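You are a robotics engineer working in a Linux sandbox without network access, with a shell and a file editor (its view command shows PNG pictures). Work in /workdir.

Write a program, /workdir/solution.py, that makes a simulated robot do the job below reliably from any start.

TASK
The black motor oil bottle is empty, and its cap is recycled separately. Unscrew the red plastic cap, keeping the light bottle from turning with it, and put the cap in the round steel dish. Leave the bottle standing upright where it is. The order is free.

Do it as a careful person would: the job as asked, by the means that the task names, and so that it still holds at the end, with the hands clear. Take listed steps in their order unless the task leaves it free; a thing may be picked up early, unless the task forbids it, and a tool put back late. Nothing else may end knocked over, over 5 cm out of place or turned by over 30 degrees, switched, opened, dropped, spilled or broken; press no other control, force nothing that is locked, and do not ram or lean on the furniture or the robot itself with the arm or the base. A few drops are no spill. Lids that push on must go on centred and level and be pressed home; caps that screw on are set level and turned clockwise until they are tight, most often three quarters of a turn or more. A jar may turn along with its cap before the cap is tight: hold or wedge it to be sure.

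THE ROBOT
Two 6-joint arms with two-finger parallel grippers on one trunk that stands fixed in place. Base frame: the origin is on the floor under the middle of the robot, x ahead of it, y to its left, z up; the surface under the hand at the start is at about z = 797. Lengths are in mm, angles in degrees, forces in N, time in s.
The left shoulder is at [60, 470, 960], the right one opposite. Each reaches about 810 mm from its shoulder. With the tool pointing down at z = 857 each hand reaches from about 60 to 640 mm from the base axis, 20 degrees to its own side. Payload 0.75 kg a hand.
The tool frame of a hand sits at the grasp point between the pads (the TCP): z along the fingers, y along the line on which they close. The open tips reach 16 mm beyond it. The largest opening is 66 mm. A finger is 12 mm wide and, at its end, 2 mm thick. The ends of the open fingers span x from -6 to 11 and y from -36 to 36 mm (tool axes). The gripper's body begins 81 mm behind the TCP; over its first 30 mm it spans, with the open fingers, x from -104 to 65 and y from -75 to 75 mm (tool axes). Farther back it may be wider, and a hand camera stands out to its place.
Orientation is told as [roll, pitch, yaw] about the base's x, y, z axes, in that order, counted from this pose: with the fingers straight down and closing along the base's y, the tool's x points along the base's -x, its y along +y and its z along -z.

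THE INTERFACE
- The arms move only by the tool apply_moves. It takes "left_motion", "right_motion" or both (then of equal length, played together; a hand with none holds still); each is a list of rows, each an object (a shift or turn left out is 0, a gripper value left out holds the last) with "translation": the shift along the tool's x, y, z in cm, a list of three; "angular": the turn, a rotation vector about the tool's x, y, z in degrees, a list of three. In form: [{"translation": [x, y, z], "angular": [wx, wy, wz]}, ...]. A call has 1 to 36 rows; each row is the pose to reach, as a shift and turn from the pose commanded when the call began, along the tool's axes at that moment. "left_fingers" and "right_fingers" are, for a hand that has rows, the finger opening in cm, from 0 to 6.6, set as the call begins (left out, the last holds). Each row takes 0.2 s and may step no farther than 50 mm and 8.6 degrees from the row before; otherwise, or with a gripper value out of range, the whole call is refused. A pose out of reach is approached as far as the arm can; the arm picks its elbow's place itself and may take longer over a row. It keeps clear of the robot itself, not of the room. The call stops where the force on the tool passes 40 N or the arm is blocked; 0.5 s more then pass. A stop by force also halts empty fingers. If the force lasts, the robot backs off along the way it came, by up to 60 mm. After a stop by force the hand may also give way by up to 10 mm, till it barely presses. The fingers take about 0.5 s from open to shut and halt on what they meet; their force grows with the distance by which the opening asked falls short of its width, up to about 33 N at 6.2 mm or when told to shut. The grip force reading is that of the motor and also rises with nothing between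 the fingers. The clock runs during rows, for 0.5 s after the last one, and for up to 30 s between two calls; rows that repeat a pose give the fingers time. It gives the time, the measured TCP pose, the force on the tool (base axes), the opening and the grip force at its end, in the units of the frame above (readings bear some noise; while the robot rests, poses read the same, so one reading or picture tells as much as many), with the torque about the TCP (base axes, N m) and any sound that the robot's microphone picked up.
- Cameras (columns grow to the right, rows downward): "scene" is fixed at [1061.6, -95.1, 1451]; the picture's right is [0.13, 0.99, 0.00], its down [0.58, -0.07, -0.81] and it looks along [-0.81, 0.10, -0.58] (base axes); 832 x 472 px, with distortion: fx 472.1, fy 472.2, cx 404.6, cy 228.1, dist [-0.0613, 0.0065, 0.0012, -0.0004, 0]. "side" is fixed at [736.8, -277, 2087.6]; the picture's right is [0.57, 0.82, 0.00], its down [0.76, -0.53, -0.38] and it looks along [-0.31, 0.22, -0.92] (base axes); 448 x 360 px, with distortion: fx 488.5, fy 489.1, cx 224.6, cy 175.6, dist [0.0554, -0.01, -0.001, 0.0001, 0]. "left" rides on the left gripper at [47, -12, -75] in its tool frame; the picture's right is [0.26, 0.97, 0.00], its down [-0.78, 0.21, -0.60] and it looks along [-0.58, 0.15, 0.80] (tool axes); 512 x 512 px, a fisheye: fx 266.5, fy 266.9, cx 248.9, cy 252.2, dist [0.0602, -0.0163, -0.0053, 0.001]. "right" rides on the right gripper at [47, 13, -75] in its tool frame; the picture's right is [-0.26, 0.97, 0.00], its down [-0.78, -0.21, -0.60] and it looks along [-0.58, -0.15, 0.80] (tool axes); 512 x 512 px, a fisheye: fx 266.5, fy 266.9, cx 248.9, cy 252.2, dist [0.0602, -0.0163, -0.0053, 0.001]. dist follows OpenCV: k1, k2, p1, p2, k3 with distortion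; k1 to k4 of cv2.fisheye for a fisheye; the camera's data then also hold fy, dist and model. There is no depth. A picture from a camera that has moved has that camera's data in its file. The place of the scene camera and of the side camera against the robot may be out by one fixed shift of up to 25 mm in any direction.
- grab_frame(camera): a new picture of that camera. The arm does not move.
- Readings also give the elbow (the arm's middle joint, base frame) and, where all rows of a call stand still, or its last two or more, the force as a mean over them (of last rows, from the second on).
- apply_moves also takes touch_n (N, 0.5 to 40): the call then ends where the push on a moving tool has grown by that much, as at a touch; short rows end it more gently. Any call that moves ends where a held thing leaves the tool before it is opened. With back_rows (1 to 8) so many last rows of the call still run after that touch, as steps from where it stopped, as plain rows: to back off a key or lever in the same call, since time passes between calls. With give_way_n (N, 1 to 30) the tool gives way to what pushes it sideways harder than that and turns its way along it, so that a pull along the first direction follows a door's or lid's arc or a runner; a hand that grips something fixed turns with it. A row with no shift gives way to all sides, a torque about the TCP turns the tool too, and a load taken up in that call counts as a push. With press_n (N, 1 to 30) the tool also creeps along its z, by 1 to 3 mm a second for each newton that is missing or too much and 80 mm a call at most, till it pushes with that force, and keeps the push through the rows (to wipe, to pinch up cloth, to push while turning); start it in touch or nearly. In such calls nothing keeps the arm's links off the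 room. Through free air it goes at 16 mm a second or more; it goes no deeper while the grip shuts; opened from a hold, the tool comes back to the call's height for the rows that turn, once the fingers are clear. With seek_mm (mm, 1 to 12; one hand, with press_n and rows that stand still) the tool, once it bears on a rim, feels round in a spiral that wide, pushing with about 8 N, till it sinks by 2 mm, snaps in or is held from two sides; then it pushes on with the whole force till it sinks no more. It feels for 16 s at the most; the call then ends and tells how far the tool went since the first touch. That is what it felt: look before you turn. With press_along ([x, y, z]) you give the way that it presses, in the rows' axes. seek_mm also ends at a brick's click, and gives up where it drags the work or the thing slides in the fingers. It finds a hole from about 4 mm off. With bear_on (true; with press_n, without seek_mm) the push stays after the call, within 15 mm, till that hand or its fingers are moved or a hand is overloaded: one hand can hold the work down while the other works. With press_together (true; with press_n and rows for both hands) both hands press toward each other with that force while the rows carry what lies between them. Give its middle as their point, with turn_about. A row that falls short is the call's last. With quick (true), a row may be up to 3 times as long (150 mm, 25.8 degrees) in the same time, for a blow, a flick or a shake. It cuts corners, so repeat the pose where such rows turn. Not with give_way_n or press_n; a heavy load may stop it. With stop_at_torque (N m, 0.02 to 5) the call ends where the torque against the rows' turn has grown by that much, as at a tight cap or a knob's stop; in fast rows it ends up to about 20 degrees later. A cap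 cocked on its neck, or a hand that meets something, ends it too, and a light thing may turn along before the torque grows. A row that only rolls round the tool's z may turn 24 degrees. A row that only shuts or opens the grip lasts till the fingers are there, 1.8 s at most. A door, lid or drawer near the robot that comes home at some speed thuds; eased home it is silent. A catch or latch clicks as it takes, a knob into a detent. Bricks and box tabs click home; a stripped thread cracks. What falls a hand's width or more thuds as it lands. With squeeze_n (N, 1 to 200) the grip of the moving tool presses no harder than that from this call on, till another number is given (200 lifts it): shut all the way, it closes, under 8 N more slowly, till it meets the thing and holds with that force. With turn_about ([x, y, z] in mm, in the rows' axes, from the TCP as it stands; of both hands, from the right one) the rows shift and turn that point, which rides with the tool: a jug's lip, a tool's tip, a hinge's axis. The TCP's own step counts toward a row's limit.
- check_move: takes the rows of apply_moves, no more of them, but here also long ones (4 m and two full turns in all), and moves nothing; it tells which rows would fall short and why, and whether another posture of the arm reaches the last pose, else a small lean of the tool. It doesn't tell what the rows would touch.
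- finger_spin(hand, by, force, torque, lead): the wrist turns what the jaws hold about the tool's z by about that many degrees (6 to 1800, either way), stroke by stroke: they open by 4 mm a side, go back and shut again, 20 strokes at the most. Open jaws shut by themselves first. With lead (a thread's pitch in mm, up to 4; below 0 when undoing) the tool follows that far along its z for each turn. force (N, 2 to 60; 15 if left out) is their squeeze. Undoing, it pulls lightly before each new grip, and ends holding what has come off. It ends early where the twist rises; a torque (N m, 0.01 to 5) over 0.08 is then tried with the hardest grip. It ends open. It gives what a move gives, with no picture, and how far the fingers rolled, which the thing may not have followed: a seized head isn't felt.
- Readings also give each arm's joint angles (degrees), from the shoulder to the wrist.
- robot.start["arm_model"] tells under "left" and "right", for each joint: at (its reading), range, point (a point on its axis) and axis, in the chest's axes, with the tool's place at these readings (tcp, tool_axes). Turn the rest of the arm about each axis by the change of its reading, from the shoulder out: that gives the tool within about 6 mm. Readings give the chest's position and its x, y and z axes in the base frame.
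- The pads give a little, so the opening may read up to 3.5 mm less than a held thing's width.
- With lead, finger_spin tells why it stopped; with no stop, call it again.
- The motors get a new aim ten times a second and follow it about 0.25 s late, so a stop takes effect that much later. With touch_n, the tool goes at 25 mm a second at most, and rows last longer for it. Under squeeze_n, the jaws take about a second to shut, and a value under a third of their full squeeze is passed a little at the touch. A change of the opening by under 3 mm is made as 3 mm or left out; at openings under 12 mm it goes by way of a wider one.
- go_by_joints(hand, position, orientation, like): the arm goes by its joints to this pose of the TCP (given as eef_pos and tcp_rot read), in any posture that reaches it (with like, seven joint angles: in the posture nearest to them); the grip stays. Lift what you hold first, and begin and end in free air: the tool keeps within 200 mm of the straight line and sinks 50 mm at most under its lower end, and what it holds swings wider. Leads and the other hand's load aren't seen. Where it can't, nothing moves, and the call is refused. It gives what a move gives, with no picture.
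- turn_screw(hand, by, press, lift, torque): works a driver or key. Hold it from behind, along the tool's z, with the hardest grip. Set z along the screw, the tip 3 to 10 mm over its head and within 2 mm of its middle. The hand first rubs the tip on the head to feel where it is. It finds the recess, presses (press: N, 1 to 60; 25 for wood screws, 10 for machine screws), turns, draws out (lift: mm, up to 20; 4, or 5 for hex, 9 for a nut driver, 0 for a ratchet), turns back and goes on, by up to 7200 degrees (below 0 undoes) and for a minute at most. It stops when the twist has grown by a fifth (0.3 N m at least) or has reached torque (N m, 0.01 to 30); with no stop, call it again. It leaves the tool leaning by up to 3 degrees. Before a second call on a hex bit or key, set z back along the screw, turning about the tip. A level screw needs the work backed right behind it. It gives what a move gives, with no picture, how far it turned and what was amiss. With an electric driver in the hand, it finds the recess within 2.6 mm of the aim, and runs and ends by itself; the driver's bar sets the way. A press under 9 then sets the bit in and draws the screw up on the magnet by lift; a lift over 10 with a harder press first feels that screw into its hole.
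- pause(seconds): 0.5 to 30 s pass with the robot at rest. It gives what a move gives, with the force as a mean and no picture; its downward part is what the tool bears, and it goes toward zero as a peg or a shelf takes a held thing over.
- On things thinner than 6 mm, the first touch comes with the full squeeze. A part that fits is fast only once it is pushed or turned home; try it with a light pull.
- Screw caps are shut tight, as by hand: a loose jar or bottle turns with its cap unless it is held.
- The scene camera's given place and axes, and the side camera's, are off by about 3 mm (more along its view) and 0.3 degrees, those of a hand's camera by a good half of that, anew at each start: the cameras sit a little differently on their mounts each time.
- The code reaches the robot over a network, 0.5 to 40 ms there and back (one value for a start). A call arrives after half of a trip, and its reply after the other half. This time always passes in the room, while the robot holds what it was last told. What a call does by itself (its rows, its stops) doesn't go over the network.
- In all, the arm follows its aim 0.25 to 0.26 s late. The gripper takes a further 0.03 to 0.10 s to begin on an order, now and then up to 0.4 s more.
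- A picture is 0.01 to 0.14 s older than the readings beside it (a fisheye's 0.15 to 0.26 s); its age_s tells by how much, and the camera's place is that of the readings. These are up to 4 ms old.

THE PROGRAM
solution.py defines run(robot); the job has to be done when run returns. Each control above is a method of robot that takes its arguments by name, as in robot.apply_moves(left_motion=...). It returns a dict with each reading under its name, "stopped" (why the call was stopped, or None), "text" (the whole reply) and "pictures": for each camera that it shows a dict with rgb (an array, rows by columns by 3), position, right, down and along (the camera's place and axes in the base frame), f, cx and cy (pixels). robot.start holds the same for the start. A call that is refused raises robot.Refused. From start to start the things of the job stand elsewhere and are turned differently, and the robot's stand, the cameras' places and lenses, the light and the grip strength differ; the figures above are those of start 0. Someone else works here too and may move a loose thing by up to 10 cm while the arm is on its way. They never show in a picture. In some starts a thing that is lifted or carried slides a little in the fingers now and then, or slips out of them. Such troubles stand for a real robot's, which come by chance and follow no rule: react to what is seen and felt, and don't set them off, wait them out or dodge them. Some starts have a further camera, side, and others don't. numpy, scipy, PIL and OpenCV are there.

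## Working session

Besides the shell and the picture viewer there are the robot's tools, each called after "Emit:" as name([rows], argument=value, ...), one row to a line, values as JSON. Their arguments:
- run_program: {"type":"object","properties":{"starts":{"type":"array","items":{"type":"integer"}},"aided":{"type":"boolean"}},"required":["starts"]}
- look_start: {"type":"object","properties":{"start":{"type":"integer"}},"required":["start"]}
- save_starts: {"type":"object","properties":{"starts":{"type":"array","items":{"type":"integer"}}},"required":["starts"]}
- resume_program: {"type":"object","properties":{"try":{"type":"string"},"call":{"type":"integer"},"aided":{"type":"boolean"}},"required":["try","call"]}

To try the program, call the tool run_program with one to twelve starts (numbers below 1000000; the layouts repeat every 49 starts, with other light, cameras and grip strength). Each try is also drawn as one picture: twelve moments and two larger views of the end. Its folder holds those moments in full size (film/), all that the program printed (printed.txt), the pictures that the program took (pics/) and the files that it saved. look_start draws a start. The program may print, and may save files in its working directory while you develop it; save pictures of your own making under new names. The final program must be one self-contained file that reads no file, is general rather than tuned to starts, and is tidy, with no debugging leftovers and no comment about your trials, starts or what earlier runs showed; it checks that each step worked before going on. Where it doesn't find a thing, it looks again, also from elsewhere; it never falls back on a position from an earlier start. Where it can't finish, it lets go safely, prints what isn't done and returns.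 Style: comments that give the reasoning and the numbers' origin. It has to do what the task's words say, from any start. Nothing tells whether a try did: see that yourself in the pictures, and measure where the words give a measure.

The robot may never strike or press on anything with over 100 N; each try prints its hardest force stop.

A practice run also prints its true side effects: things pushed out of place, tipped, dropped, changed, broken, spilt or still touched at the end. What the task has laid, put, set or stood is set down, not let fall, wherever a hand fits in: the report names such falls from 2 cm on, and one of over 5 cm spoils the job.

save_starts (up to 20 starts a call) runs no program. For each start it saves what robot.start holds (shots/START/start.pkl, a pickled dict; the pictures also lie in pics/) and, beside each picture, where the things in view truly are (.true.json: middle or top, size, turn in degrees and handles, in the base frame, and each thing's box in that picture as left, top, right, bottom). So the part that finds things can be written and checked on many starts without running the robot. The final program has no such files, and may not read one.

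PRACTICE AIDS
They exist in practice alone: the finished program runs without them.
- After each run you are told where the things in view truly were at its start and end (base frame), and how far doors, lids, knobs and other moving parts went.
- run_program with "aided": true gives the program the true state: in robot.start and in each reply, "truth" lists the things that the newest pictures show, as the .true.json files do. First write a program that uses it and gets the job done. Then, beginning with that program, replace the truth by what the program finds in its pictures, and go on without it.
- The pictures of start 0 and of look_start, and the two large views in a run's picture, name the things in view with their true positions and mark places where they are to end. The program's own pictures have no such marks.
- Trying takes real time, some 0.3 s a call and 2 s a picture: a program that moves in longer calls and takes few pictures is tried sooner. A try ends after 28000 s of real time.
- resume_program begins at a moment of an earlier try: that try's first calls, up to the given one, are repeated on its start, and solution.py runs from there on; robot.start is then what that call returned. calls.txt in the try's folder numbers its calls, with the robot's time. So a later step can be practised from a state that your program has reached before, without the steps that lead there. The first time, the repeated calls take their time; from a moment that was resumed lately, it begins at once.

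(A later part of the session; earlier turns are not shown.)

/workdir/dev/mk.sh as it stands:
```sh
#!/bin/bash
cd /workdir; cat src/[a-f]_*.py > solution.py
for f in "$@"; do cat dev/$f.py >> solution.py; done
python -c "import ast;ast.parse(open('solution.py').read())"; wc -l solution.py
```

View /workdir/runs/019_start72/film.png

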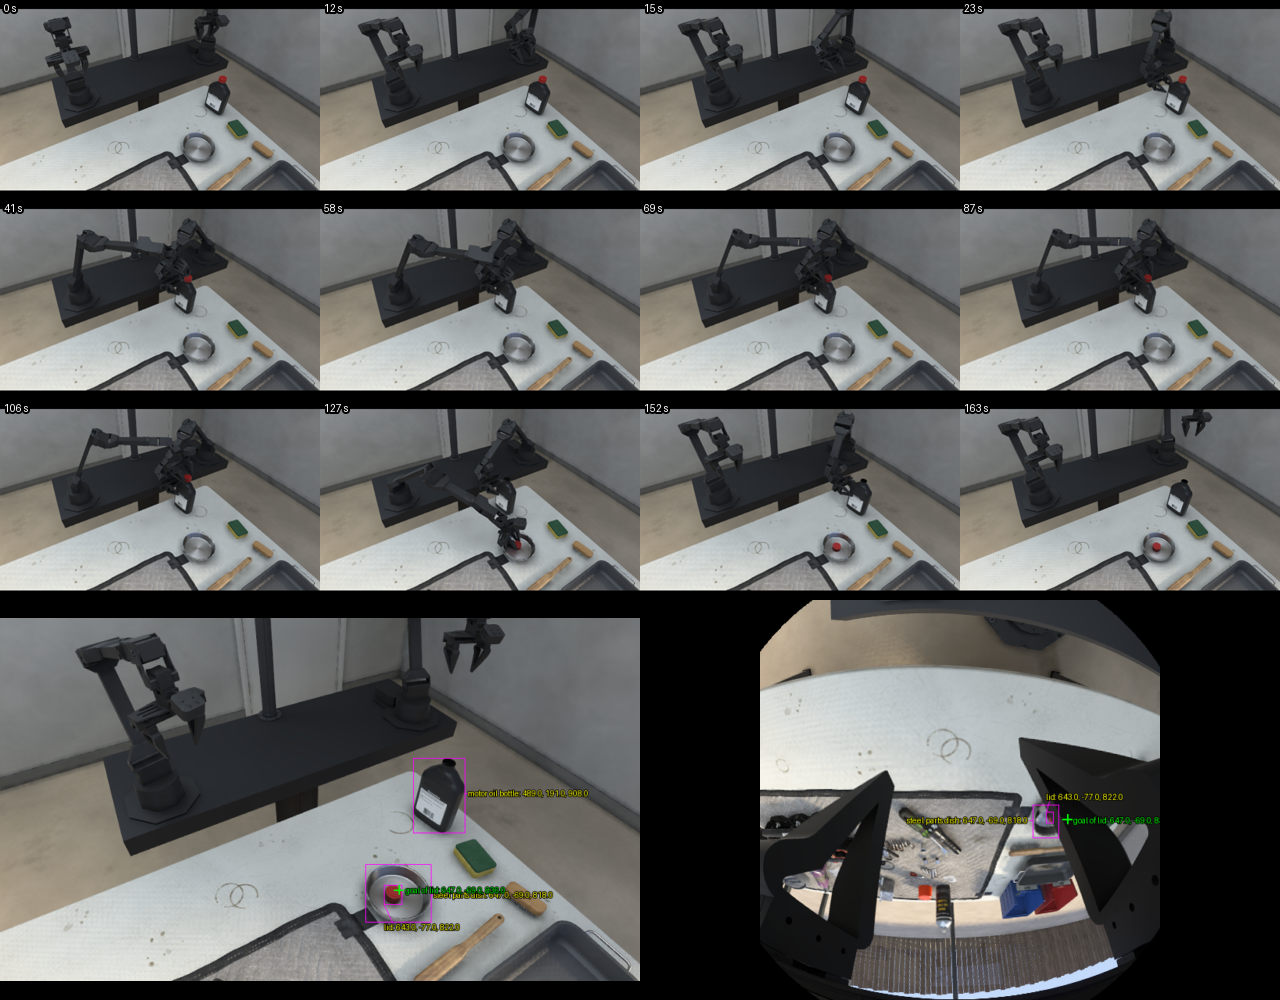

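```bash
cd /workdir && head -c 5000 runs/019_start72/calls.txt; echo; ls runs/019_start72
```

```text
1 1.1 s go_by_joints
2 2.4 s go_by_joints
3 3.4 s go_by_joints
4 3.5 s grab_frame
5 3.5 s grab_frame
6 7.4 s go_by_joints
7 8.7 s go_by_joints
8 9.8 s pause
9 9.8 s grab_frame
10 12.0 s grab_frame
11 12.1 s grab_frame
12 13.0 s go_by_joints
13 13.1 s grab_frame
14 13.1 s grab_frame
15 14.1 s go_by_joints
16 14.1 s grab_frame
17 14.2 s grab_frame
18 15.1 s go_by_joints
19 15.1 s grab_frame
20 15.1 s grab_frame
21 16.0 s go_by_joints
22 16.0 s grab_frame
23 16.1 s grab_frame
24 17.0 s go_by_joints
25 17.0 s grab_frame
26 17.0 s grab_frame
27 17.9 s go_by_joints
28 18.9 s pause
29 19.0 s grab_frame
30 20.2 s apply_moves
31 21.3 s pause
32 21.3 s grab_frame
33 23.2 s apply_moves
34 24.2 s pause
35 24.2 s grab_frame
36 26.5 s apply_moves
37 28.2 s apply_moves
38 29.6 s apply_moves
39 35.5 s apply_moves
40 37.2 s apply_moves
41 38.7 s go_by_joints
42 40.1 s go_by_joints
43 41.1 s pause
44 41.1 s grab_frame
45 42.8 s apply_moves
46 43.9 s pause
47 43.9 s grab_frame
48 45.5 s apply_moves
49 46.6 s pause
50 46.6 s grab_frame
51 50.7 s apply_moves
52 51.7 s pause
53 51.7 s grab_frame
54 52.8 s apply_moves
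55 54.5 s apply_moves
56 58.3 s apply_moves
57 59.8 s apply_moves
58 61.1 s apply_moves
59 63.3 s apply_moves
60 64.3 s pause
61 64.3 s grab_frame
62 68.4 s apply_moves
63 69.4 s pause
64 69.5 s grab_frame
65 70.5 s apply_moves
66 71.5 s apply_moves
67 73.2 s apply_moves
68 76.9 s apply_moves
69 78.4 s apply_moves
70 79.8 s apply_moves
71 82.3 s apply_moves
72 83.3 s pause
73 83.4 s grab_frame
74 87.4 s apply_moves
75 88.5 s pause
76 88.5 s grab_frame
77 89.5 s apply_moves
78 91.3 s apply_moves
79 95.0 s apply_moves
80 96.5 s apply_moves
81 97.8 s apply_moves
82 100.2 s apply_moves
83 101.2 s pause
84 101.2 s grab_frame
85 105.3 s apply_moves
86 106.4 s pause
87 106.4 s grab_frame
88 107.5 s apply_moves
89 109.2 s apply_moves
90 112.9 s apply_moves
91 114.5 s apply_moves
92 115.8 s apply_moves
93 116.9 s apply_moves
94 118.1 s go_by_joints
95 119.3 s go_by_joints
96 120.3 s pause
97 120.4 s grab_frame
98 121.5 s go_by_joints
99 122.5 s pause
100 122.5 s grab_frame
101 125.4 s apply_moves
102 127.1 s apply_moves
103 128.1 s apply_moves
104 129.0 s apply_moves
105 129.9 s apply_moves
106 130.8 s apply_moves
107 131.8 s apply_moves
108 134.3 s apply_moves
109 138.5 s apply_moves
110 140.0 s go_by_joints
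111 141.3 s go_by_joints
112 143.0 s apply_moves
113 144.3 s apply_moves
114 150.3 s apply_moves
115 152.0 s apply_moves
116 153.1 s apply_moves
117 154.8 s apply_moves
118 157.4 s apply_moves
119 158.4 s pause
120 158.4 s grab_frame
121 159.6 s go_by_joints
122 161.3 s go_by_joints
123 163.0 s go_by_joints
124 163.0 s grab_frame
125 163.1 s grab_frame

calls.txt
film
film.png
pics
printed.txt
solution.py
```

Emit:
run_program(starts=[36,37,38,39,40,41,42,43,44,45,46,47], aided=false)

```text
start 36: the program ran to its end; ended at 137 s after 117 calls; force stops 0; side effects: none; picture: runs/020_start36/film.png
truly, at the start (base frame, mm): motor oil bottle middle [386.0, 38.0, 908.0], turned 156.0 degrees; lid middle [386.0, 38.0, 1012.0], turned 156.0 degrees; steel parts dish middle [661.0, -163.0, 818.0], turned -167.0 degrees
truly, at the end (base frame, mm): motor oil bottle middle [387.0, 35.0, 908.0], turned 157.0 degrees; lid middle [662.0, -162.0, 822.0], turned 41.0 degrees; steel parts dish middle [662.0, -165.0, 818.0], turned -167.0 degrees
truly, parts that move: lockout tail cap turns from 0 (shut) to 90 (open) degrees: 0 at the start, 0 to 0 on the way, 0 at the end
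The cap lies in the dish.

start 37: the program ran to its end; ended at 188 s after 161 calls; force stops 0; side effects: none; picture: runs/020_start37/film.png
truly, at the start (base frame, mm): motor oil bottle middle [441.0, 118.0, 908.0], turned 143.0 degrees; lid middle [441.0, 118.0, 1012.0], turned 143.0 degrees; steel parts dish middle [598.0, -165.0, 818.0], turned 81.0 degrees
truly, at the end (base frame, mm): motor oil bottle middle [445.0, 114.0, 908.0], turned 144.0 degrees; lid middle [598.0, -170.0, 822.0], turned 75.0 degrees; steel parts dish middle [599.0, -168.0, 818.0], turned 77.0 degrees
The cap lies in the dish.

start 38: the program ran to its end; ended at 200 s after 155 calls; force stops 0; side effects: none; picture: runs/020_start38/film.png
truly, at the start (base frame, mm): motor oil bottle middle [451.0, 251.0, 908.0], turned 65.0 degrees; lid middle [451.0, 251.0, 1012.0], turned 65.0 degrees; steel parts dish middle [646.0, 38.0, 818.0], turned 87.0 degrees
truly, at the end (base frame, mm): motor oil bottle middle [452.0, 250.0, 908.0], turned 65.0 degrees; lid middle [634.0, 51.0, 822.0], turned 32.0 degrees; steel parts dish middle [646.0, 39.0, 818.0], turned 88.0 degrees
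The cap lies in the dish.

start 39: the program ran to its end; ended at 174 s after 150 calls; force stops 0; side effects: none; picture: runs/020_start39/film.png
truly, at the start (base frame, mm): motor oil bottle middle [405.0, 144.0, 908.0], turned -45.0 degrees; lid middle [405.0, 144.0, 1012.0], turned -45.0 degrees; steel parts dish middle [642.0, -107.0, 818.0], turned 96.0 degrees
truly, at the end (base frame, mm): motor oil bottle middle [404.0, 138.0, 909.0], turned -43.0 degrees; lid middle [641.0, -107.0, 822.0], turned -154.0 degrees; steel parts dish middle [642.0, -107.0, 818.0], turned 96.0 degrees
truly, parts that move: lockout tail cap turns from 0 (shut) to 90 (open) degrees: 0 at the start, 0 to 0 on the way, 0 at the end
The cap lies in the dish.

start 40: the program ran to its end; ended at 174 s after 145 calls; force stops 0; side effects: none; picture: runs/020_start40/film.png
truly, at the start (base frame, mm): motor oil bottle middle [384.0, 170.0, 908.0], turned 127.0 degrees; lid middle [384.0, 170.0, 1012.0], turned 127.0 degrees; steel parts dish middle [636.0, -109.0, 818.0], turned 106.0 degrees
truly, at the end (base frame, mm): motor oil bottle middle [385.0, 168.0, 908.0], turned 127.0 degrees; lid middle [633.0, -112.0, 822.0], turned 22.0 degrees; steel parts dish middle [636.0, -109.0, 818.0], turned 106.0 degrees
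truly, parts that move: lockout tail cap turns from 0 (shut) to 90 (open) degrees: 0 at the start, 0 to 0 on the way, 0 at the end
The cap lies in the dish.

start 41: the program ran to its end; ended at 218 s after 185 calls; force stops 0; side effects: none; picture: runs/020_start41/film.png
truly, at the start (base frame, mm): motor oil bottle middle [421.0, -38.0, 908.0], turned -147.0 degrees; lid middle [421.0, -38.0, 1012.0], turned -147.0 degrees; steel parts dish middle [606.0, -141.0, 818.0], turned -109.0 degrees
truly, at the end (base frame, mm): motor oil bottle middle [424.0, -36.0, 908.0], turned -147.0 degrees; lid middle [606.0, -138.0, 822.0], turned 150.0 degrees; steel parts dish middle [606.0, -141.0, 818.0], turned -109.0 degrees
truly, parts that move: lockout tail cap turns from 0 (shut) to 90 (open) degrees: 0 at the start, 0 to 0 on the way, 0 at the end
The cap lies in the dish.

start 42: the program ran to its end; ended at 188 s after 158 calls; force stops 1, the hardest at 40 N; side effects: none; picture: runs/020_start42/film.png
truly, at the start (base frame, mm): motor oil bottle middle [476.0, 126.0, 908.0], turned 109.0 degrees; lid middle [476.0, 126.0, 1012.0], turned 109.0 degrees; steel parts dish middle [606.0, -183.0, 818.0], turned -129.0 degrees; sponge middle [610.0, 80.0, 813.0]
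truly, at the end (base frame, mm): motor oil bottle middle [473.0, 122.0, 909.0], turned 108.0 degrees; lid middle [603.0, -185.0, 822.0], turned 39.0 degrees; steel parts dish middle [609.0, -185.0, 818.0], turned -130.0 degrees
truly, parts that move: flashlight button slides from 0 (shut) to 2 (open) mm: -0 at the start, -0 to -0 on the way, -0 at the end; lockout tail cap turns from 0 (shut) to 90 (open) degrees: 0 at the start, 0 to 0 on the way, 0 at the end
The cap lies in the dish.

start 43: the program ran to its end; ended at 156 s after 119 calls; force stops 0; side effects: none; picture: runs/020_start43/film.png
truly, at the start (base frame, mm): motor oil bottle middle [436.0, 203.0, 908.0], turned 98.0 degrees; lid middle [436.0, 203.0, 1012.0], turned 98.0 degrees; steel parts dish middle [655.0, -95.0, 818.0], turned -163.0 degrees
truly, at the end (base frame, mm): motor oil bottle middle [438.0, 200.0, 909.0], turned 98.0 degrees; lid middle [657.0, -97.0, 822.0], turned -11.0 degrees; steel parts dish middle [655.0, -95.0, 818.0], turned -164.0 degrees
truly, parts that move: lockout tail cap turns from 0 (shut) to 90 (open) degrees: 0 at the start, 0 to 0 on the way, 0 at the end
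The cap lies in the dish.

start 44: the program ran to its end; ended at 147 s after 124 calls; force stops 0; side effects: none; picture: runs/020_start44/film.png
truly, at the start (base frame, mm): motor oil bottle middle [414.0, 78.0, 908.0], turned 112.0 degrees; lid middle [414.0, 78.0, 1012.0], turned 112.0 degrees; steel parts dish middle [654.0, -55.0, 818.0], turned -178.0 degrees
truly, at the end (base frame, mm): motor oil bottle middle [415.0, 74.0, 909.0], turned 113.0 degrees; lid middle [646.0, -57.0, 822.0], turned 4.0 degrees; steel parts dish middle [654.0, -55.0, 818.0], turned -177.0 degrees
truly, parts that move: lockout tail cap turns from 0 (shut) to 90 (open) degrees: 0 at the start, 0 to 0 on the way, 0 at the end
The cap lies in the dish.

start 45: the program ran to its end; ended at 195 s after 161 calls; force stops 0; side effects: none; picture: runs/020_start45/film.png
truly, at the start (base frame, mm): motor oil bottle middle [468.0, 118.0, 908.0], turned -61.0 degrees; lid middle [468.0, 118.0, 1012.0], turned -61.0 degrees; steel parts dish middle [702.0, -124.0, 818.0], turned -98.0 degrees
truly, at the end (base frame, mm): motor oil bottle middle [471.0, 117.0, 909.0], turned -60.0 degrees; lid middle [690.0, -132.0, 822.0], turned 180.0 degrees; steel parts dish middle [701.0, -124.0, 818.0], turned -98.0 degrees
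The cap lies in the dish.

start 46: the program ran to its end; ended at 139 s after 120 calls; force stops 0; side effects: none; picture: runs/020_start46/film.png
truly, at the start (base frame, mm): motor oil bottle middle [368.0, 114.0, 908.0], turned 78.0 degrees; lid middle [368.0, 114.0, 1012.0], turned 78.0 degrees; steel parts dish middle [659.0, -161.0, 818.0], turned -87.0 degrees
truly, at the end (base frame, mm): motor oil bottle middle [370.0, 112.0, 908.0], turned 77.0 degrees; lid middle [657.0, -162.0, 822.0], turned -42.0 degrees; steel parts dish middle [659.0, -161.0, 818.0], turned -87.0 degrees
truly, parts that move: lockout tail cap turns from 0 (shut) to 90 (open) degrees: 0 at the start, 0 to 0 on the way, 0 at the end
The cap lies in the dish.

start 47: the program ran to its end; ended at 179 s after 146 calls; force stops 0; side effects: none; picture: runs/020_start47/film.png
truly, at the start (base frame, mm): motor oil bottle middle [496.0, 148.0, 908.0], turned 81.0 degrees; lid middle [496.0, 148.0, 1012.0], turned 81.0 degrees; steel parts dish middle [575.0, -117.0, 818.0], turned -144.0 degrees
truly, at the end (base frame, mm): motor oil bottle middle [496.0, 150.0, 908.0], turned 80.0 degrees; lid middle [576.0, -116.0, 822.0], turned -18.0 degrees; steel parts dish middle [575.0, -117.0, 818.0], turned -144.0 degrees
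truly, parts that move: lockout tail cap turns from 0 (shut) to 90 (open) degrees: 0 at the start, 0 to 0 on the way, 0 at the end
The cap lies in the dish.
```

View /workdir/runs/020_start42/film.png

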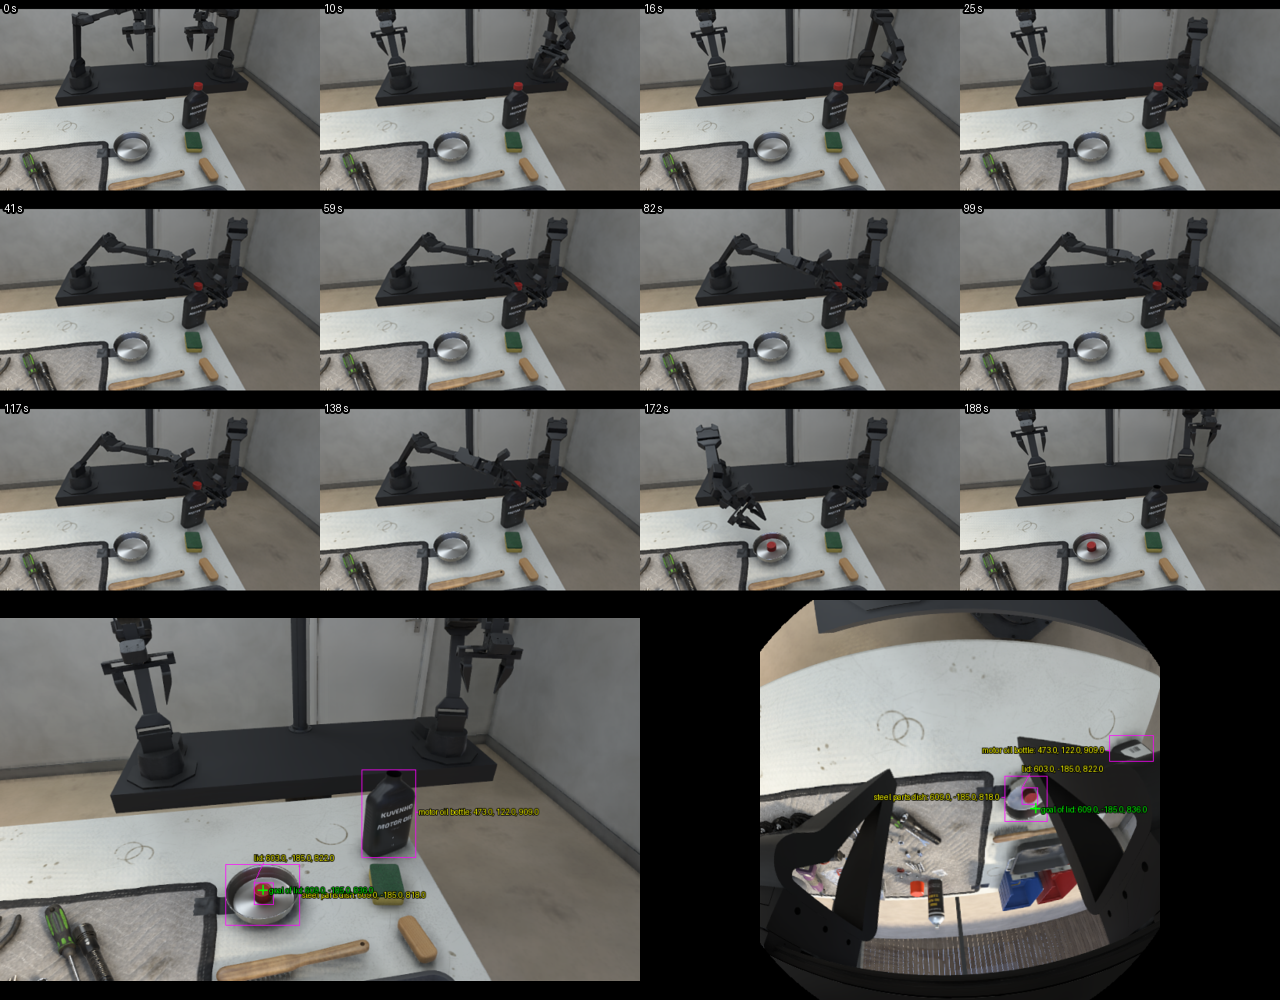

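```bash
cd /workdir && tail -45 runs/020_start42/calls.txt; cat runs/020_start42/printed.txt; ls runs/020_start42/film runs/020_start42/pics | head -120; cat dev/tail.py
```

```text
114 130.2 s pause
115 130.2 s grab_frame
116 131.4 s apply_moves
117 133.1 s apply_moves
118 135.4 s apply_moves
119 137.0 s apply_moves
120 138.3 s apply_moves
121 140.1 s apply_moves
122 141.1 s pause
123 141.1 s grab_frame
124 143.8 s apply_moves
125 144.8 s pause
126 144.8 s grab_frame
127 145.9 s apply_moves
128 147.7 s apply_moves
129 150.0 s apply_moves
130 151.6 s apply_moves
131 153.0 s apply_moves
132 154.1 s apply_moves
133 155.4 s go_by_joints
134 156.7 s go_by_joints
135 157.7 s pause
136 157.7 s grab_frame
137 158.9 s go_by_joints
138 159.9 s pause
139 159.9 s grab_frame
140 162.8 s apply_moves
141 164.5 s apply_moves
142 165.4 s apply_moves
143 166.4 s apply_moves
144 168.1 s apply_moves
145 172.0 s apply_moves
146 173.2 s go_by_joints
147 174.4 s go_by_joints
148 175.7 s go_by_joints
149 177.4 s apply_moves
150 178.6 s apply_moves
151 180.5 s apply_moves
152 183.2 s apply_moves
153 184.3 s pause
154 184.3 s grab_frame
155 186.2 s go_by_joints
156 187.9 s go_by_joints
157 188.0 s grab_frame
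158 188.0 s grab_frame
The cap lies in the dish.
runs/020_start42/film:
00_0s.png
01_10s.png
02_16s.png
03_25s.png
04_41s.png
05_59s.png
06_82s.png
07_99s.png
08_117s.png
09_138s.png
10_172s.png
11_188s.png

runs/020_start42/pics:
000_left.json
000_left.png
000_right.json
000_right.png
000_scene.json
000_scene.png
000_side.json
000_side.png
006_scene.json
006_scene.png
007_side.json
007_side.png
011_left.json
011_left.png
012_scene.json
012_scene.png
013_side.json
013_side.png
015_scene.json
015_scene.png
016_side.json
016_side.png
018_scene.json
018_scene.png
019_side.json
019_side.png
021_scene.json
021_scene.png
022_side.json
022_side.png
024_scene.json
024_scene.png
025_side.json
025_side.png
027_scene.json
027_scene.png
028_side.json
028_side.png
031_left.json
031_left.png
034_left.json
034_left.png
042_right.json
042_right.png
045_right.json
045_right.png
049_right.json
049_right.png
052_right.json
052_right.png
064_right.json
064_right.png
067_right.json
067_right.png
077_right.json
077_right.png
081_right.json
081_right.png
091_right.json
091_right.png
094_right.json
094_right.png
104_right.json
104_right.png
108_right.json
108_right.png
118_right.json
118_right.png
121_right.json
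121_right.png
132_right.json
132_right.png
135_right.json
135_right.png
145_right.json
145_right.png
148_right.json
148_right.png
160_right.json
160_right.png
163_right.json
163_right.png
181_left.json
181_left.png
184_scene.json
184_scene.png
185_side.json
185_side.png


# ---- development trace ----
import functools, pickle, sys, traceback
np.set_printoptions(precision=1, suppress=True, linewidth=220)
_LOG = []
import builtins
_TR = open('trace.txt', 'w')
def print(*a, **k):
    builtins.print(*a, file=_TR, flush=True)
    if isinstance(a[0], str) and a[0].endswith('.') and len(a) == 1: builtins.print(a[0][:150])
_S = {}
def _truth(tag=''):
    job = _S['job']
    if 'truth' not in job.robot.start: return
    T = {t['name']: t for t in job.robot.grab_frame(camera='side')['truth']}
    print('      truth', tag, *['%s %s y%s t%s |' % (n[:3], T[n]['centre'], T[n].get('yaw'), T[n].get('tilt')) for n in ('motor oil bottle', 'lid', 'steel parts dish') if n in T])
def _wrap(cls, name, after=None, before=None):
    f = getattr(cls, name)
    @functools.wraps(f)
    def g(self, *a, **k):
        if before: before(self, *a, **k)
        r = f(self, *a, **k)
        if after: after(self, r, *a, **k)
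        return r
    setattr(cls, name, g)
def _rep(arm, r, tag):
    p, R = arm.pose
    if VERBOSE or r: print('  t%.0f %s %-6s at' % (arm.readings['time'], arm.side[0], tag), p, 'e', p - arm.goal[0], turn_of(R @ arm.goal[1].T), 'F %.0f' % length(np.array(arm.readings[arm.side + '_wrist_force'])), 'q4 %.0f' % arm.joints[2], 'w', arm.opening, 'o', _S['job'].room.other(arm).pose[0], r or '')
VERBOSE = True
_wrap(Job, '__init__', lambda s, r, *a: _S.update(job=s))
_wrap(Arm, 'follow', lambda s, r, *a, **k: _rep(s, r, 'follow'))
_wrap(Room, 'travel', lambda s, r, arm, q, *a: _rep(arm, None, 'travel'))
_wrap(Arm, 'fingers', lambda s, r, w: (_rep(s, None, 'fing%d' % w), _truth()))
_wrap(Room, 'plan', lambda s, p: print('PLAN', p and ('%.0f' % p.cost, p.holder.side, np.array(p.hold), p.shift, p.stroke[0], float(p.stroke[1]))))
_wrap(Job, 'glance', lambda s, r, v: print('GLANCE t%.0f' % s.arms[0].readings['time'], r, s.room.bottle and (s.room.bottle[0], '%.0f' % s.room.bottle[1]), s.room.dish, s.loose_cap and s.loose_cap.pose[0]))
_wrap(Job, 'release_bottle', lambda s, r: (print('RELEASED', s.bottle_stands), _truth()))
_wrap(Job, 'comes_off', lambda s, r, a, h: print('PULL', r))
_wrap(Job, 'set_down', None, lambda s, p, a, l: print('SETDOWN', p, 'az %.0f lean %.0f' % (a, l), 'held', s.carried.held[0]))
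_wrap(Job, 'withdraw', lambda s, r: _truth('parked'))
_call = Arm.call
def _logged_call(arm, control, **k):
    r = _call(arm, control, **k)
    if r: print('  STOP', arm.side, control, r)
    snd = {k: v for k, v in arm.readings.items() if 'sound' in k}
    if 'microphone' in arm.readings['text'] or 'sound' in arm.readings['text']: print('  SOUND', [l for l in arm.readings['text'].splitlines() if 'sound' in l or 'microphone' in l])
    return r
Arm.call = _logged_call
def _view(arm):
    arm.call('pause', seconds=0.5)
    pic = arm.robot.grab_frame(camera=arm.side)['pictures'][arm.side]
    view = View(pic); hide_hand(view, arm.pose, arm.opening)
    _LOG.append(dict(side=arm.side, pic={k: v for k, v in pic.items() if k != 'rgb'}, jpg=cv2.imencode('.png', np.asarray(pic['rgb']))[1], pose=arm.pose, opening=arm.opening, t=arm.readings['time'], fits=[]))
    view.entry = _LOG[-1]
    return view
Arm.view = _view
def _finder(name, model):
    f = globals()[name]
    def g(view, *a):
        r = f(view, *a)
        if hasattr(view, 'entry'):
            view.entry['fits'].append((name, a, r and (r.pose, r.share, r.cap_share, r.support)))
            print('   #%d %s' % (len(_LOG) - 1, name), r and (r.pose[0], 'yaw %.1f' % azimuth_of(r.pose[1][:, 0]), 'tilt', np.degrees(r.pose[1][:2, 2]), 's %.2f %.2f n %.0f' % (r.share, r.cap_share, r.support), 'lev', Sighting.of(r, [x for x in _S['job'].arms if x.side == view.entry['side']][0]).place))
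        return r
    globals()[name] = g
for _n in ('find_bottle', 'find_dish', 'find_loose_cap'): _finder(_n, None)
_run = run
def run(robot):
    try: _run(robot)
    except Exception: traceback.print_exc(file=sys.stdout); traceback.print_exc(file=_TR)
    pickle.dump(_LOG, open('views.pkl', 'wb'))
```

```bash
cd /workdir && cp solution.py dev/final_candidate.py && dev/mk.sh tail
```

```text
1528 solution.py
```

Emit:
run_program(starts=[42,37], aided=true)

```text
start 42: the program ran to its end; ended at 187 s after 178 calls; force stops 0; side effects: none; picture: runs/021_start42/film.png
truly, at the start (base frame, mm): motor oil bottle middle [476.0, 126.0, 908.0], turned 109.0 degrees; lid middle [476.0, 126.0, 1012.0], turned 109.0 degrees; steel parts dish middle [606.0, -183.0, 818.0], turned -129.0 degrees; sponge middle [610.0, 80.0, 813.0]
truly, at the end (base frame, mm): motor oil bottle middle [478.0, 124.0, 909.0], turned 109.0 degrees; lid middle [604.0, -186.0, 822.0], turned 38.0 degrees; steel parts dish middle [609.0, -185.0, 818.0], turned -131.0 degrees
truly, parts that move: flashlight button slides from 0 (shut) to 2 (open) mm: -0 at the start, -0 to -0 on the way, -0 at the end; lockout tail cap turns from 0 (shut) to 90 (open) degrees: 0 at the start, 0 to 0 on the way, 0 at the end
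The cap lies in the dish.

start 37: the program ran to its end; ended at 186 s after 186 calls; force stops 2, the hardest at 40 N; side effects: none; picture: runs/021_start37/film.png
truly, at the start (base frame, mm): motor oil bottle middle [441.0, 118.0, 908.0], turned 143.0 degrees; lid middle [441.0, 118.0, 1012.0], turned 143.0 degrees; steel parts dish middle [598.0, -165.0, 818.0], turned 81.0 degrees
truly, at the end (base frame, mm): motor oil bottle middle [442.0, 115.0, 909.0], turned 144.0 degrees; lid middle [596.0, -167.0, 822.0], turned 75.0 degrees; steel parts dish middle [599.0, -168.0, 818.0], turned 77.0 degrees
The cap lies in the dish.
```

```bash
cd /workdir && cp dev/final_candidate.py solution.py && cut -c1-200 runs/021_start42/trace.txt | grep -v "#" | tail -90
```

```text
  t58 r fing0  at [ 479.9  128.4 1015.6] e [-1.   0.6  0.2] [-0.   0.3 -0. ] F 30 q4 41 w 36.5 o [471.  158.  903.4] 
      truth  mot [478.0, 124.0, 909.0] y109.0 t0 | lid [478.0, 124.0, 1013.0] y147.0 t0 | ste [606.0, -183.0, 818.0] y-129.0 t0 |
  t61 r follow at [ 473.2  131.5 1008. ] e [-0.6  1.1  1.9] [-0.  -0.3 -0.2] F 30 q4 43 w 36.5 o [470.9 157.9 903.4] 
  t62 r follow at [ 473.4  130.5 1008.1] e [ -0.4   0.1 -11. ] [-1.3  0.2  0.2] F 30 q4 41 w 36.5 o [470.3 156.6 903.5] 
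  t64 r follow at [ 473.3  131.1 1007.4] e [-0.5  0.7  1.3] [ 0.2 -0.3 -0.1] F 35 q4 43 w 36.5 o [471.1 157.9 903.2] 
PULL False
  t65 r fing66 at [ 473.5  130.8 1006.2] e [-0.3  0.4  0.1] [-0.  -0.3 -0.1] F 28 q4 44 w 65.6 o [471.1 157.9 903.2] 
      truth  mot [478.0, 124.0, 909.0] y109.0 t0 | lid [478.0, 124.0, 1013.0] y-175.0 t0 | ste [606.0, -183.0, 818.0] y-129.0 t0 |
  t69 r follow at [ 481.7  126.9 1015.4] e [ 0.8 -0.9  0. ] [-0.   0.  -0.2] F 31 q4 42 w 65.6 o [471.1 157.9 903.2] 
  t71 r follow at [ 481.   127.5 1015.7] e [0.  0.1 0.1] [ 0.   0.1 -0.1] F 31 q4 42 w 65.6 o [471.1 157.9 903.2] 
  t73 r fing0  at [ 479.9  128.1 1016.3] e [-1.1  0.7  0.7] [0.  0.1 0.2] F 12 q4 42 w 37.2 o [470.9 157.6 903.2] 
      truth  mot [477.0, 123.0, 909.0] y109.0 t0 | lid [477.0, 123.0, 1013.0] y-175.0 t0 | ste [606.0, -183.0, 818.0] y-129.0 t0 |
  t75 r follow at [ 472.8  130.8 1008.8] e [-0.8  0.7  2.3] [-0.  -0.4  0.1] F 30 q4 42 w 37.2 o [470.1 156.7 903.1] 
  t77 r follow at [ 472.3  129.6 1009.2] e [ -1.3  -0.5 -10.3] [-1.2 -0.1  0.3] F 34 q4 41 w 37.2 o [469.3 155.3 904.1] 
  t78 r follow at [ 472.5  131.  1008.4] e [-1.1  0.9  1.9] [ 0.2 -0.6  0.4] F 37 q4 43 w 37.2 o [470.2 157.3 903.4] 
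PULL False
  t80 r fing66 at [ 474.3  129.6 1008.3] e [ 0.7 -0.5  1.8] [ 0.2 -0.2 -0. ] F 9 q4 43 w 66.0 o [470.3 157.4 903.4] 
      truth  mot [477.0, 123.0, 909.0] y109.0 t0 | lid [477.0, 123.0, 1014.0] y-137.0 t0 | ste [606.0, -183.0, 818.0] y-129.0 t0 |
  t84 r follow at [ 481.5  126.2 1016.7] e [ 0.5 -1.2  1.1] [-0.1 -0.1 -0.2] F 30 q4 43 w 66.0 o [470.3 157.6 903.3] 
  t86 r follow at [ 480.4  127.1 1015.8] e [ 0.1 -0.  -0.2] [0.1 0.2 0.1] F 23 q4 42 w 66.0 o [470.4 157.6 903.3] 
  t88 r fing0  at [ 479.3  127.3 1015.8] e [-1.   0.2 -0.2] [-0.1  0.3 -0. ] F 29 q4 42 w 36.5 o [470.3 157.4 903.3] 
      truth  mot [477.0, 123.0, 909.0] y109.0 t0 | lid [477.0, 123.0, 1014.0] y-137.0 t0 | ste [606.0, -183.0, 818.0] y-129.0 t0 |
  t90 r follow at [ 472.6  130.3 1007.8] e [-0.6  1.   1.1] [-0.2 -0.7  0.2] F 31 q4 43 w 36.5 o [469.9 157.1 903.3] 
  t92 r follow at [ 472.2  129.3 1008. ] e [ -1.    0.  -11.7] [-1.3 -0.2  0.4] F 35 q4 41 w 36.5 o [469.4 155.7 903.5] 
  t93 r follow at [ 472.2  130.  1007.6] e [-1.   0.7  0.9] [-0.1 -0.6  0.3] F 37 q4 43 w 36.5 o [470.  156.8 903.2] 
PULL False
  t95 r fing66 at [ 472.6  129.2 1007.3] e [-0.6 -0.1  0.6] [-0.2 -0.2 -0. ] F 8 q4 43 w 65.6 o [470.  156.9 903.2] 
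      truth  mot [477.0, 123.0, 909.0] y109.0 t0 | lid [477.0, 123.0, 1014.0] y-99.0 t0 | ste [606.0, -183.0, 818.0] y-129.0 t0 |
  t98 r follow at [ 479.6  126.9 1016.5] e [-0.7 -0.2  0.5] [-0.1 -0.3 -0. ] F 30 q4 43 w 65.6 o [470.1 157.  903.1] 
  t101 r follow at [ 478.4  127.3 1015.1] e [-1.5  0.7 -1.5] [0.  0.3 0.1] F 10 q4 43 w 65.6 o [470.1 157.1 903.1] 
  t102 r fing0  at [ 479.1  127.2 1015.2] e [-0.8  0.6 -1.4] [ 0.2  0.2 -0. ] F 22 q4 43 w 37.4 o [470.4 157.3 903.2] 
      truth  mot [477.0, 123.0, 909.0] y109.0 t0 | lid [477.0, 123.0, 1014.0] y-99.0 t0 | ste [606.0, -183.0, 818.0] y-129.0 t0 |
  t105 r follow at [ 472.3  129.2 1007.5] e [-0.7  0.4  0.2] [-0.1 -0.2  0.3] F 30 q4 42 w 37.2 o [469.6 156.1 903.2] 
  t106 r follow at [ 471.6  127.9 1008.3] e [ -1.4  -0.9 -12. ] [-1.4  0.1  0.4] F 37 q4 41 w 37.2 o [468.6 154.5 904.1] 
  t108 r follow at [ 472.6  128.7 1007.6] e [-0.4 -0.1  0.3] [-0.4 -0.1  0.1] F 31 q4 42 w 37.2 o [470.  156.2 903.6] 
PULL False
  t109 r fing66 at [ 474.4  127.9 1009.1] e [ 1.4 -0.9  1.8] [ 0.  -0.1 -0.1] F 24 q4 42 w 66.0 o [470.3 156.7 903.5] 
      truth  mot [477.0, 122.0, 909.0] y109.0 t0 | lid [477.0, 122.0, 1015.0] y-61.0 t0 | ste [606.0, -183.0, 818.0] y-129.0 t0 |
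  t113 r follow at [ 482.4  124.5 1018.4] e [ 2.5 -2.1  1.8] [ 0.2 -0.2 -0.1] F 28 q4 43 w 66.0 o [470.4 156.9 903.4] 
  t115 r follow at [ 479.9  126.6 1017.7] e [0.1 0.2 0.9] [-0.  -0.2 -0.1] F 32 q4 42 w 66.0 o [470.4 156.9 903.4] 
  t117 r fing0  at [ 479.3  127.2 1017. ] e [-0.5  0.8  0.2] [ 0.1 -0.  -0.1] F 24 q4 43 w 36.7 o [470.7 157.3 903.4] 
      truth  mot [477.0, 123.0, 909.0] y109.0 t0 | lid [477.0, 123.0, 1015.0] y-61.0 t0 | ste [606.0, -183.0, 818.0] y-129.0 t0 |
  t120 r follow at [ 471.6  129.1 1008.7] e [-1.7  1.   2. ] [-0.2 -0.2  0.4] F 23 q4 43 w 36.7 o [469.3 155.9 903.3] 
  t121 r follow at [ 470.5  127.6 1010.6] e [-2.8 -0.5 -9.1] [-1.7  0.   0.6] F 37 q4 42 w 36.7 o [468.  153.5 904.9] 
  t123 r follow at [ 472.   129.1 1008.9] e [-1.3  1.   2.2] [ 0.  -0.3  0.3] F 34 q4 43 w 36.7 o [469.9 156.4 903.5] 
PULL False
  t124 r fing66 at [ 472.5  128.6 1007.9] e [-0.8  0.5  1.2] [-0.1 -0.4  0.1] F 29 q4 44 w 65.8 o [470.  156.5 903.5] 
      truth  mot [477.0, 122.0, 909.0] y109.0 t0 | lid [477.0, 122.0, 1015.0] y-23.0 t0 | ste [606.0, -183.0, 818.0] y-129.0 t0 |
  t128 r follow at [ 479.3  125.2 1017.8] e [-0.5 -1.2  1. ] [-0.1  0.   0.1] F 30 q4 44 w 65.8 o [470.1 156.8 903.3] 
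  t130 r follow at [ 479.3  125.9 1017.2] e [-0.5 -0.2  0.1] [ 0.  -0.1  0.2] F 30 q4 43 w 65.8 o [470.1 156.9 903.3] 
  t132 r fing0  at [ 478.9  126.8 1017.5] e [-0.9  0.7  0.4] [0.3 0.2 0.1] F 21 q4 43 w 37.4 o [470.2 157.1 903.3] 
      truth  mot [477.0, 123.0, 909.0] y109.0 t0 | lid [477.0, 123.0, 1015.0] y-23.0 t0 | ste [606.0, -183.0, 818.0] y-129.0 t0 |
  t134 r follow at [ 471.9  130.1 1009.9] e [-1.2  1.5  1.4] [ 0.2 -0.  -0.2] F 30 q4 44 w 37.2 o [470.1 156.9 903.5] 
  t136 r follow at [ 471.3  129.  1011.6] e [-1.8  0.4 -9.9] [-1.3  0.4  0.2] F 38 q4 42 w 37.2 o [469.1 155.1 904.7] 
  t137 r follow at [ 471.9  130.2 1009.7] e [-1.2  1.6  1.2] [ 0.2 -0.1  0.3] F 34 q4 44 w 37.2 o [470.5 157.4 903.3] 
PULL False
  t139 r fing66 at [ 472.6  129.6 1009.7] e [-0.5  1.   1.2] [ 0.1 -0.2  0.1] F 23 q4 44 w 66.0 o [470.6 157.5 903.2] 
      truth  mot [477.0, 123.0, 909.0] y109.0 t0 | lid [477.0, 123.0, 1016.0] y15.0 t0 | ste [606.0, -183.0, 818.0] y-129.0 t0 |
  t143 r follow at [ 480.4  126.4 1018.8] e [0.6 0.3 1.7] [ 0.3 -0.2 -0.1] F 29 q4 43 w 66.0 o [470.8 157.7 903.2] 
  t145 r follow at [ 480.   126.8 1018.4] e [ 0.1 -0.5  1. ] [ 0.2  0.1 -0.2] F 32 q4 41 w 66.0 o [470.8 157.7 903.2] 
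  t147 r fing0  at [ 479.8  127.7 1018.1] e [-0.1  0.4  0.7] [-0.   0.2 -0.2] F 32 q4 41 w 37.0 o [471.  157.9 903.2] 
      truth  mot [478.0, 124.0, 909.0] y109.0 t0 | lid [478.0, 124.0, 1016.0] y15.0 t0 | ste [606.0, -183.0, 818.0] y-129.0 t0 |
  t149 r follow at [ 473.   130.6 1010. ] e [0.4 0.4 1.1] [-0.  -0.2 -0.2] F 30 q4 43 w 37.0 o [470.9 157.9 903.4] 
  t151 r follow at [ 472.8  130.1 1016.4] e [ 0.2 -0.1 -5.5] [-0.4 -0.1  0. ] F 13 q4 41 w 37.0 o [471.  158.  903.3] 
  t152 r follow at [ 472.4  131.  1032.3] e [-0.2  0.8 -0.6] [-0.1 -0.2  0.3] F 13 q4 38 w 37.0 o [471.  158.  903.3] 
PULL True
  t153 r follow at [ 471.8  132.4 1047.8] e [ 1.  -0.8  0.7] [-0.1 -0.1  0. ] F 24 q4 34 w 37.0 o [471.  158.1 903.3] 
  t156 r travel at [ 597.5 -218.4  943.7] e [ 0.7 -0.2  3.5] [-0.4 -0.6  0.2] F 21 q4 80 w 37.0 o [471.  158.  903.3] 
  t158 r travel at [ 582.4 -215.3  939.9] e [ 0.8 -1.3 -0.3] [-0.1  0.1  0. ] F 22 q4 84 w 37.0 o [471.  158.  903.3] 
SETDOWN [ 597.  -172.5  815.2] az 69 lean 52 held [ 1.8 -0.4  4.1]
  t162 r follow at [ 592.1 -182.6  846. ] e [-0.8 -0.8  0.7] [-0.1  0.1  0.1] F 18 q4 81 w 37.0 o [471.  158.  903.3] 
  t164 r follow at [ 594.9 -174.1  830. ] e [-0.9  0.3  0.7] [-0.1  0.   0.1] F 19 q4 79 w 37.0 o [471.  158.  903.3] 
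  t164 r follow at [ 595.7 -173.4  828.8] e [-0.1  1.   2.5] [ 0.  -0.3  0.3] F 16 q4 79 w 37.0 o [471.  158.  903.3] 
  t165 r follow at [ 595.8 -172.3  827.2] e [0.  2.1 3.9] [ 0.  -0.7  0.6] F 12 q4 79 w 37.0 o [471.1 158.  903.3] 
  t167 r fing54 at [ 595.3 -170.5  827.7] e [-0.5  3.9  4.4] [ 0.2 -0.7  0.5] F 14 q4 79 w 53.7 o [471.  158.  903.2] 
      truth  mot [478.0, 124.0, 909.0] y109.0 t0 | lid [602.0, -186.0, 823.0] y40.0 t1 | ste [608.0, -185.0, 819.0] y-129.0 t1 |
  t171 r follow at [ 579.9 -212.1  936.2] e [-1.   0.9 -2.1] [-0.1 -0.   0.2] F 18 q4 84 w 53.9 o [471.  158.  903.3] 
  t175 r travel at [ 287.8 -408.9 1134.9] e [ 1.   0.3 -1. ] [ 0.1 -0.2  0. ] F 8 q4 100 w 53.9 o [471.  158.  903.3] 
  t176 r fing66 at [ 286.7 -409.3 1136. ] e [-0.1 -0.1  0.1] [ 0.1 -0.2  0. ] F 7 q4 100 w 66.0 o [471.  158.  903.3] 
      truth  mot [478.0, 124.0, 909.0] y109.0 t0 | lid [604.0, -186.0, 822.0] y38.0 t0 | ste [609.0, -185.0, 818.0] y-131.0 t0 |
  t178 l follow at [470.3 158.5 903.4] e [ 1.1 -1.1  1.8] [-0.3 -0.4  0.1] F 8 q4 116 w 53.7 o [ 286.7 -409.3 1136.4] 
  t179 l fing66 at [467.3 159.  901.1] e [-1.9 -0.6 -0.5] [-0.1  0.1 -0.1] F 2 q4 117 w 65.8 o [ 286.6 -409.4 1136.9] 
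      truth  mot [478.0, 124.0, 909.0] y109.0 t0 | lid [604.0, -186.0, 822.0] y38.0 t0 | ste [609.0, -185.0, 818.0] y-131.0 t0 |
  t182 l follow at [444.8 223.9 919.4] e [-0.2 -0.9 -0.9] [ 0.2 -0.1 -0.2] F 16 q4 126 w 65.8 o [ 286.8 -409.6 1137.5] 
RELEASED True
      truth  mot [478.0, 124.0, 909.0] y109.0 t0 | lid [604.0, -186.0, 822.0] y38.0 t0 | ste [609.0, -185.0, 818.0] y-131.0 t0 |
  t187 l travel at [ 286.9  409.5 1135. ] e [ 0.1  0.3 -0.9] [-0.   0.3 -0. ] F 9 q4 100 w 65.8 o [ 286.8 -409.6 1138.4] 
      truth parked mot [478.0, 124.0, 909.0] y109.0 t0 | lid [604.0, -186.0, 822.0] y38.0 t0 | ste [609.0, -185.0, 818.0] y-131.0 t0 |
GLANCE t187 in the dish (array([ 478.9,  133.4, 1012. ]), '290') [ 616.5 -180.3  811. ] None
The cap lies in the dish.
```

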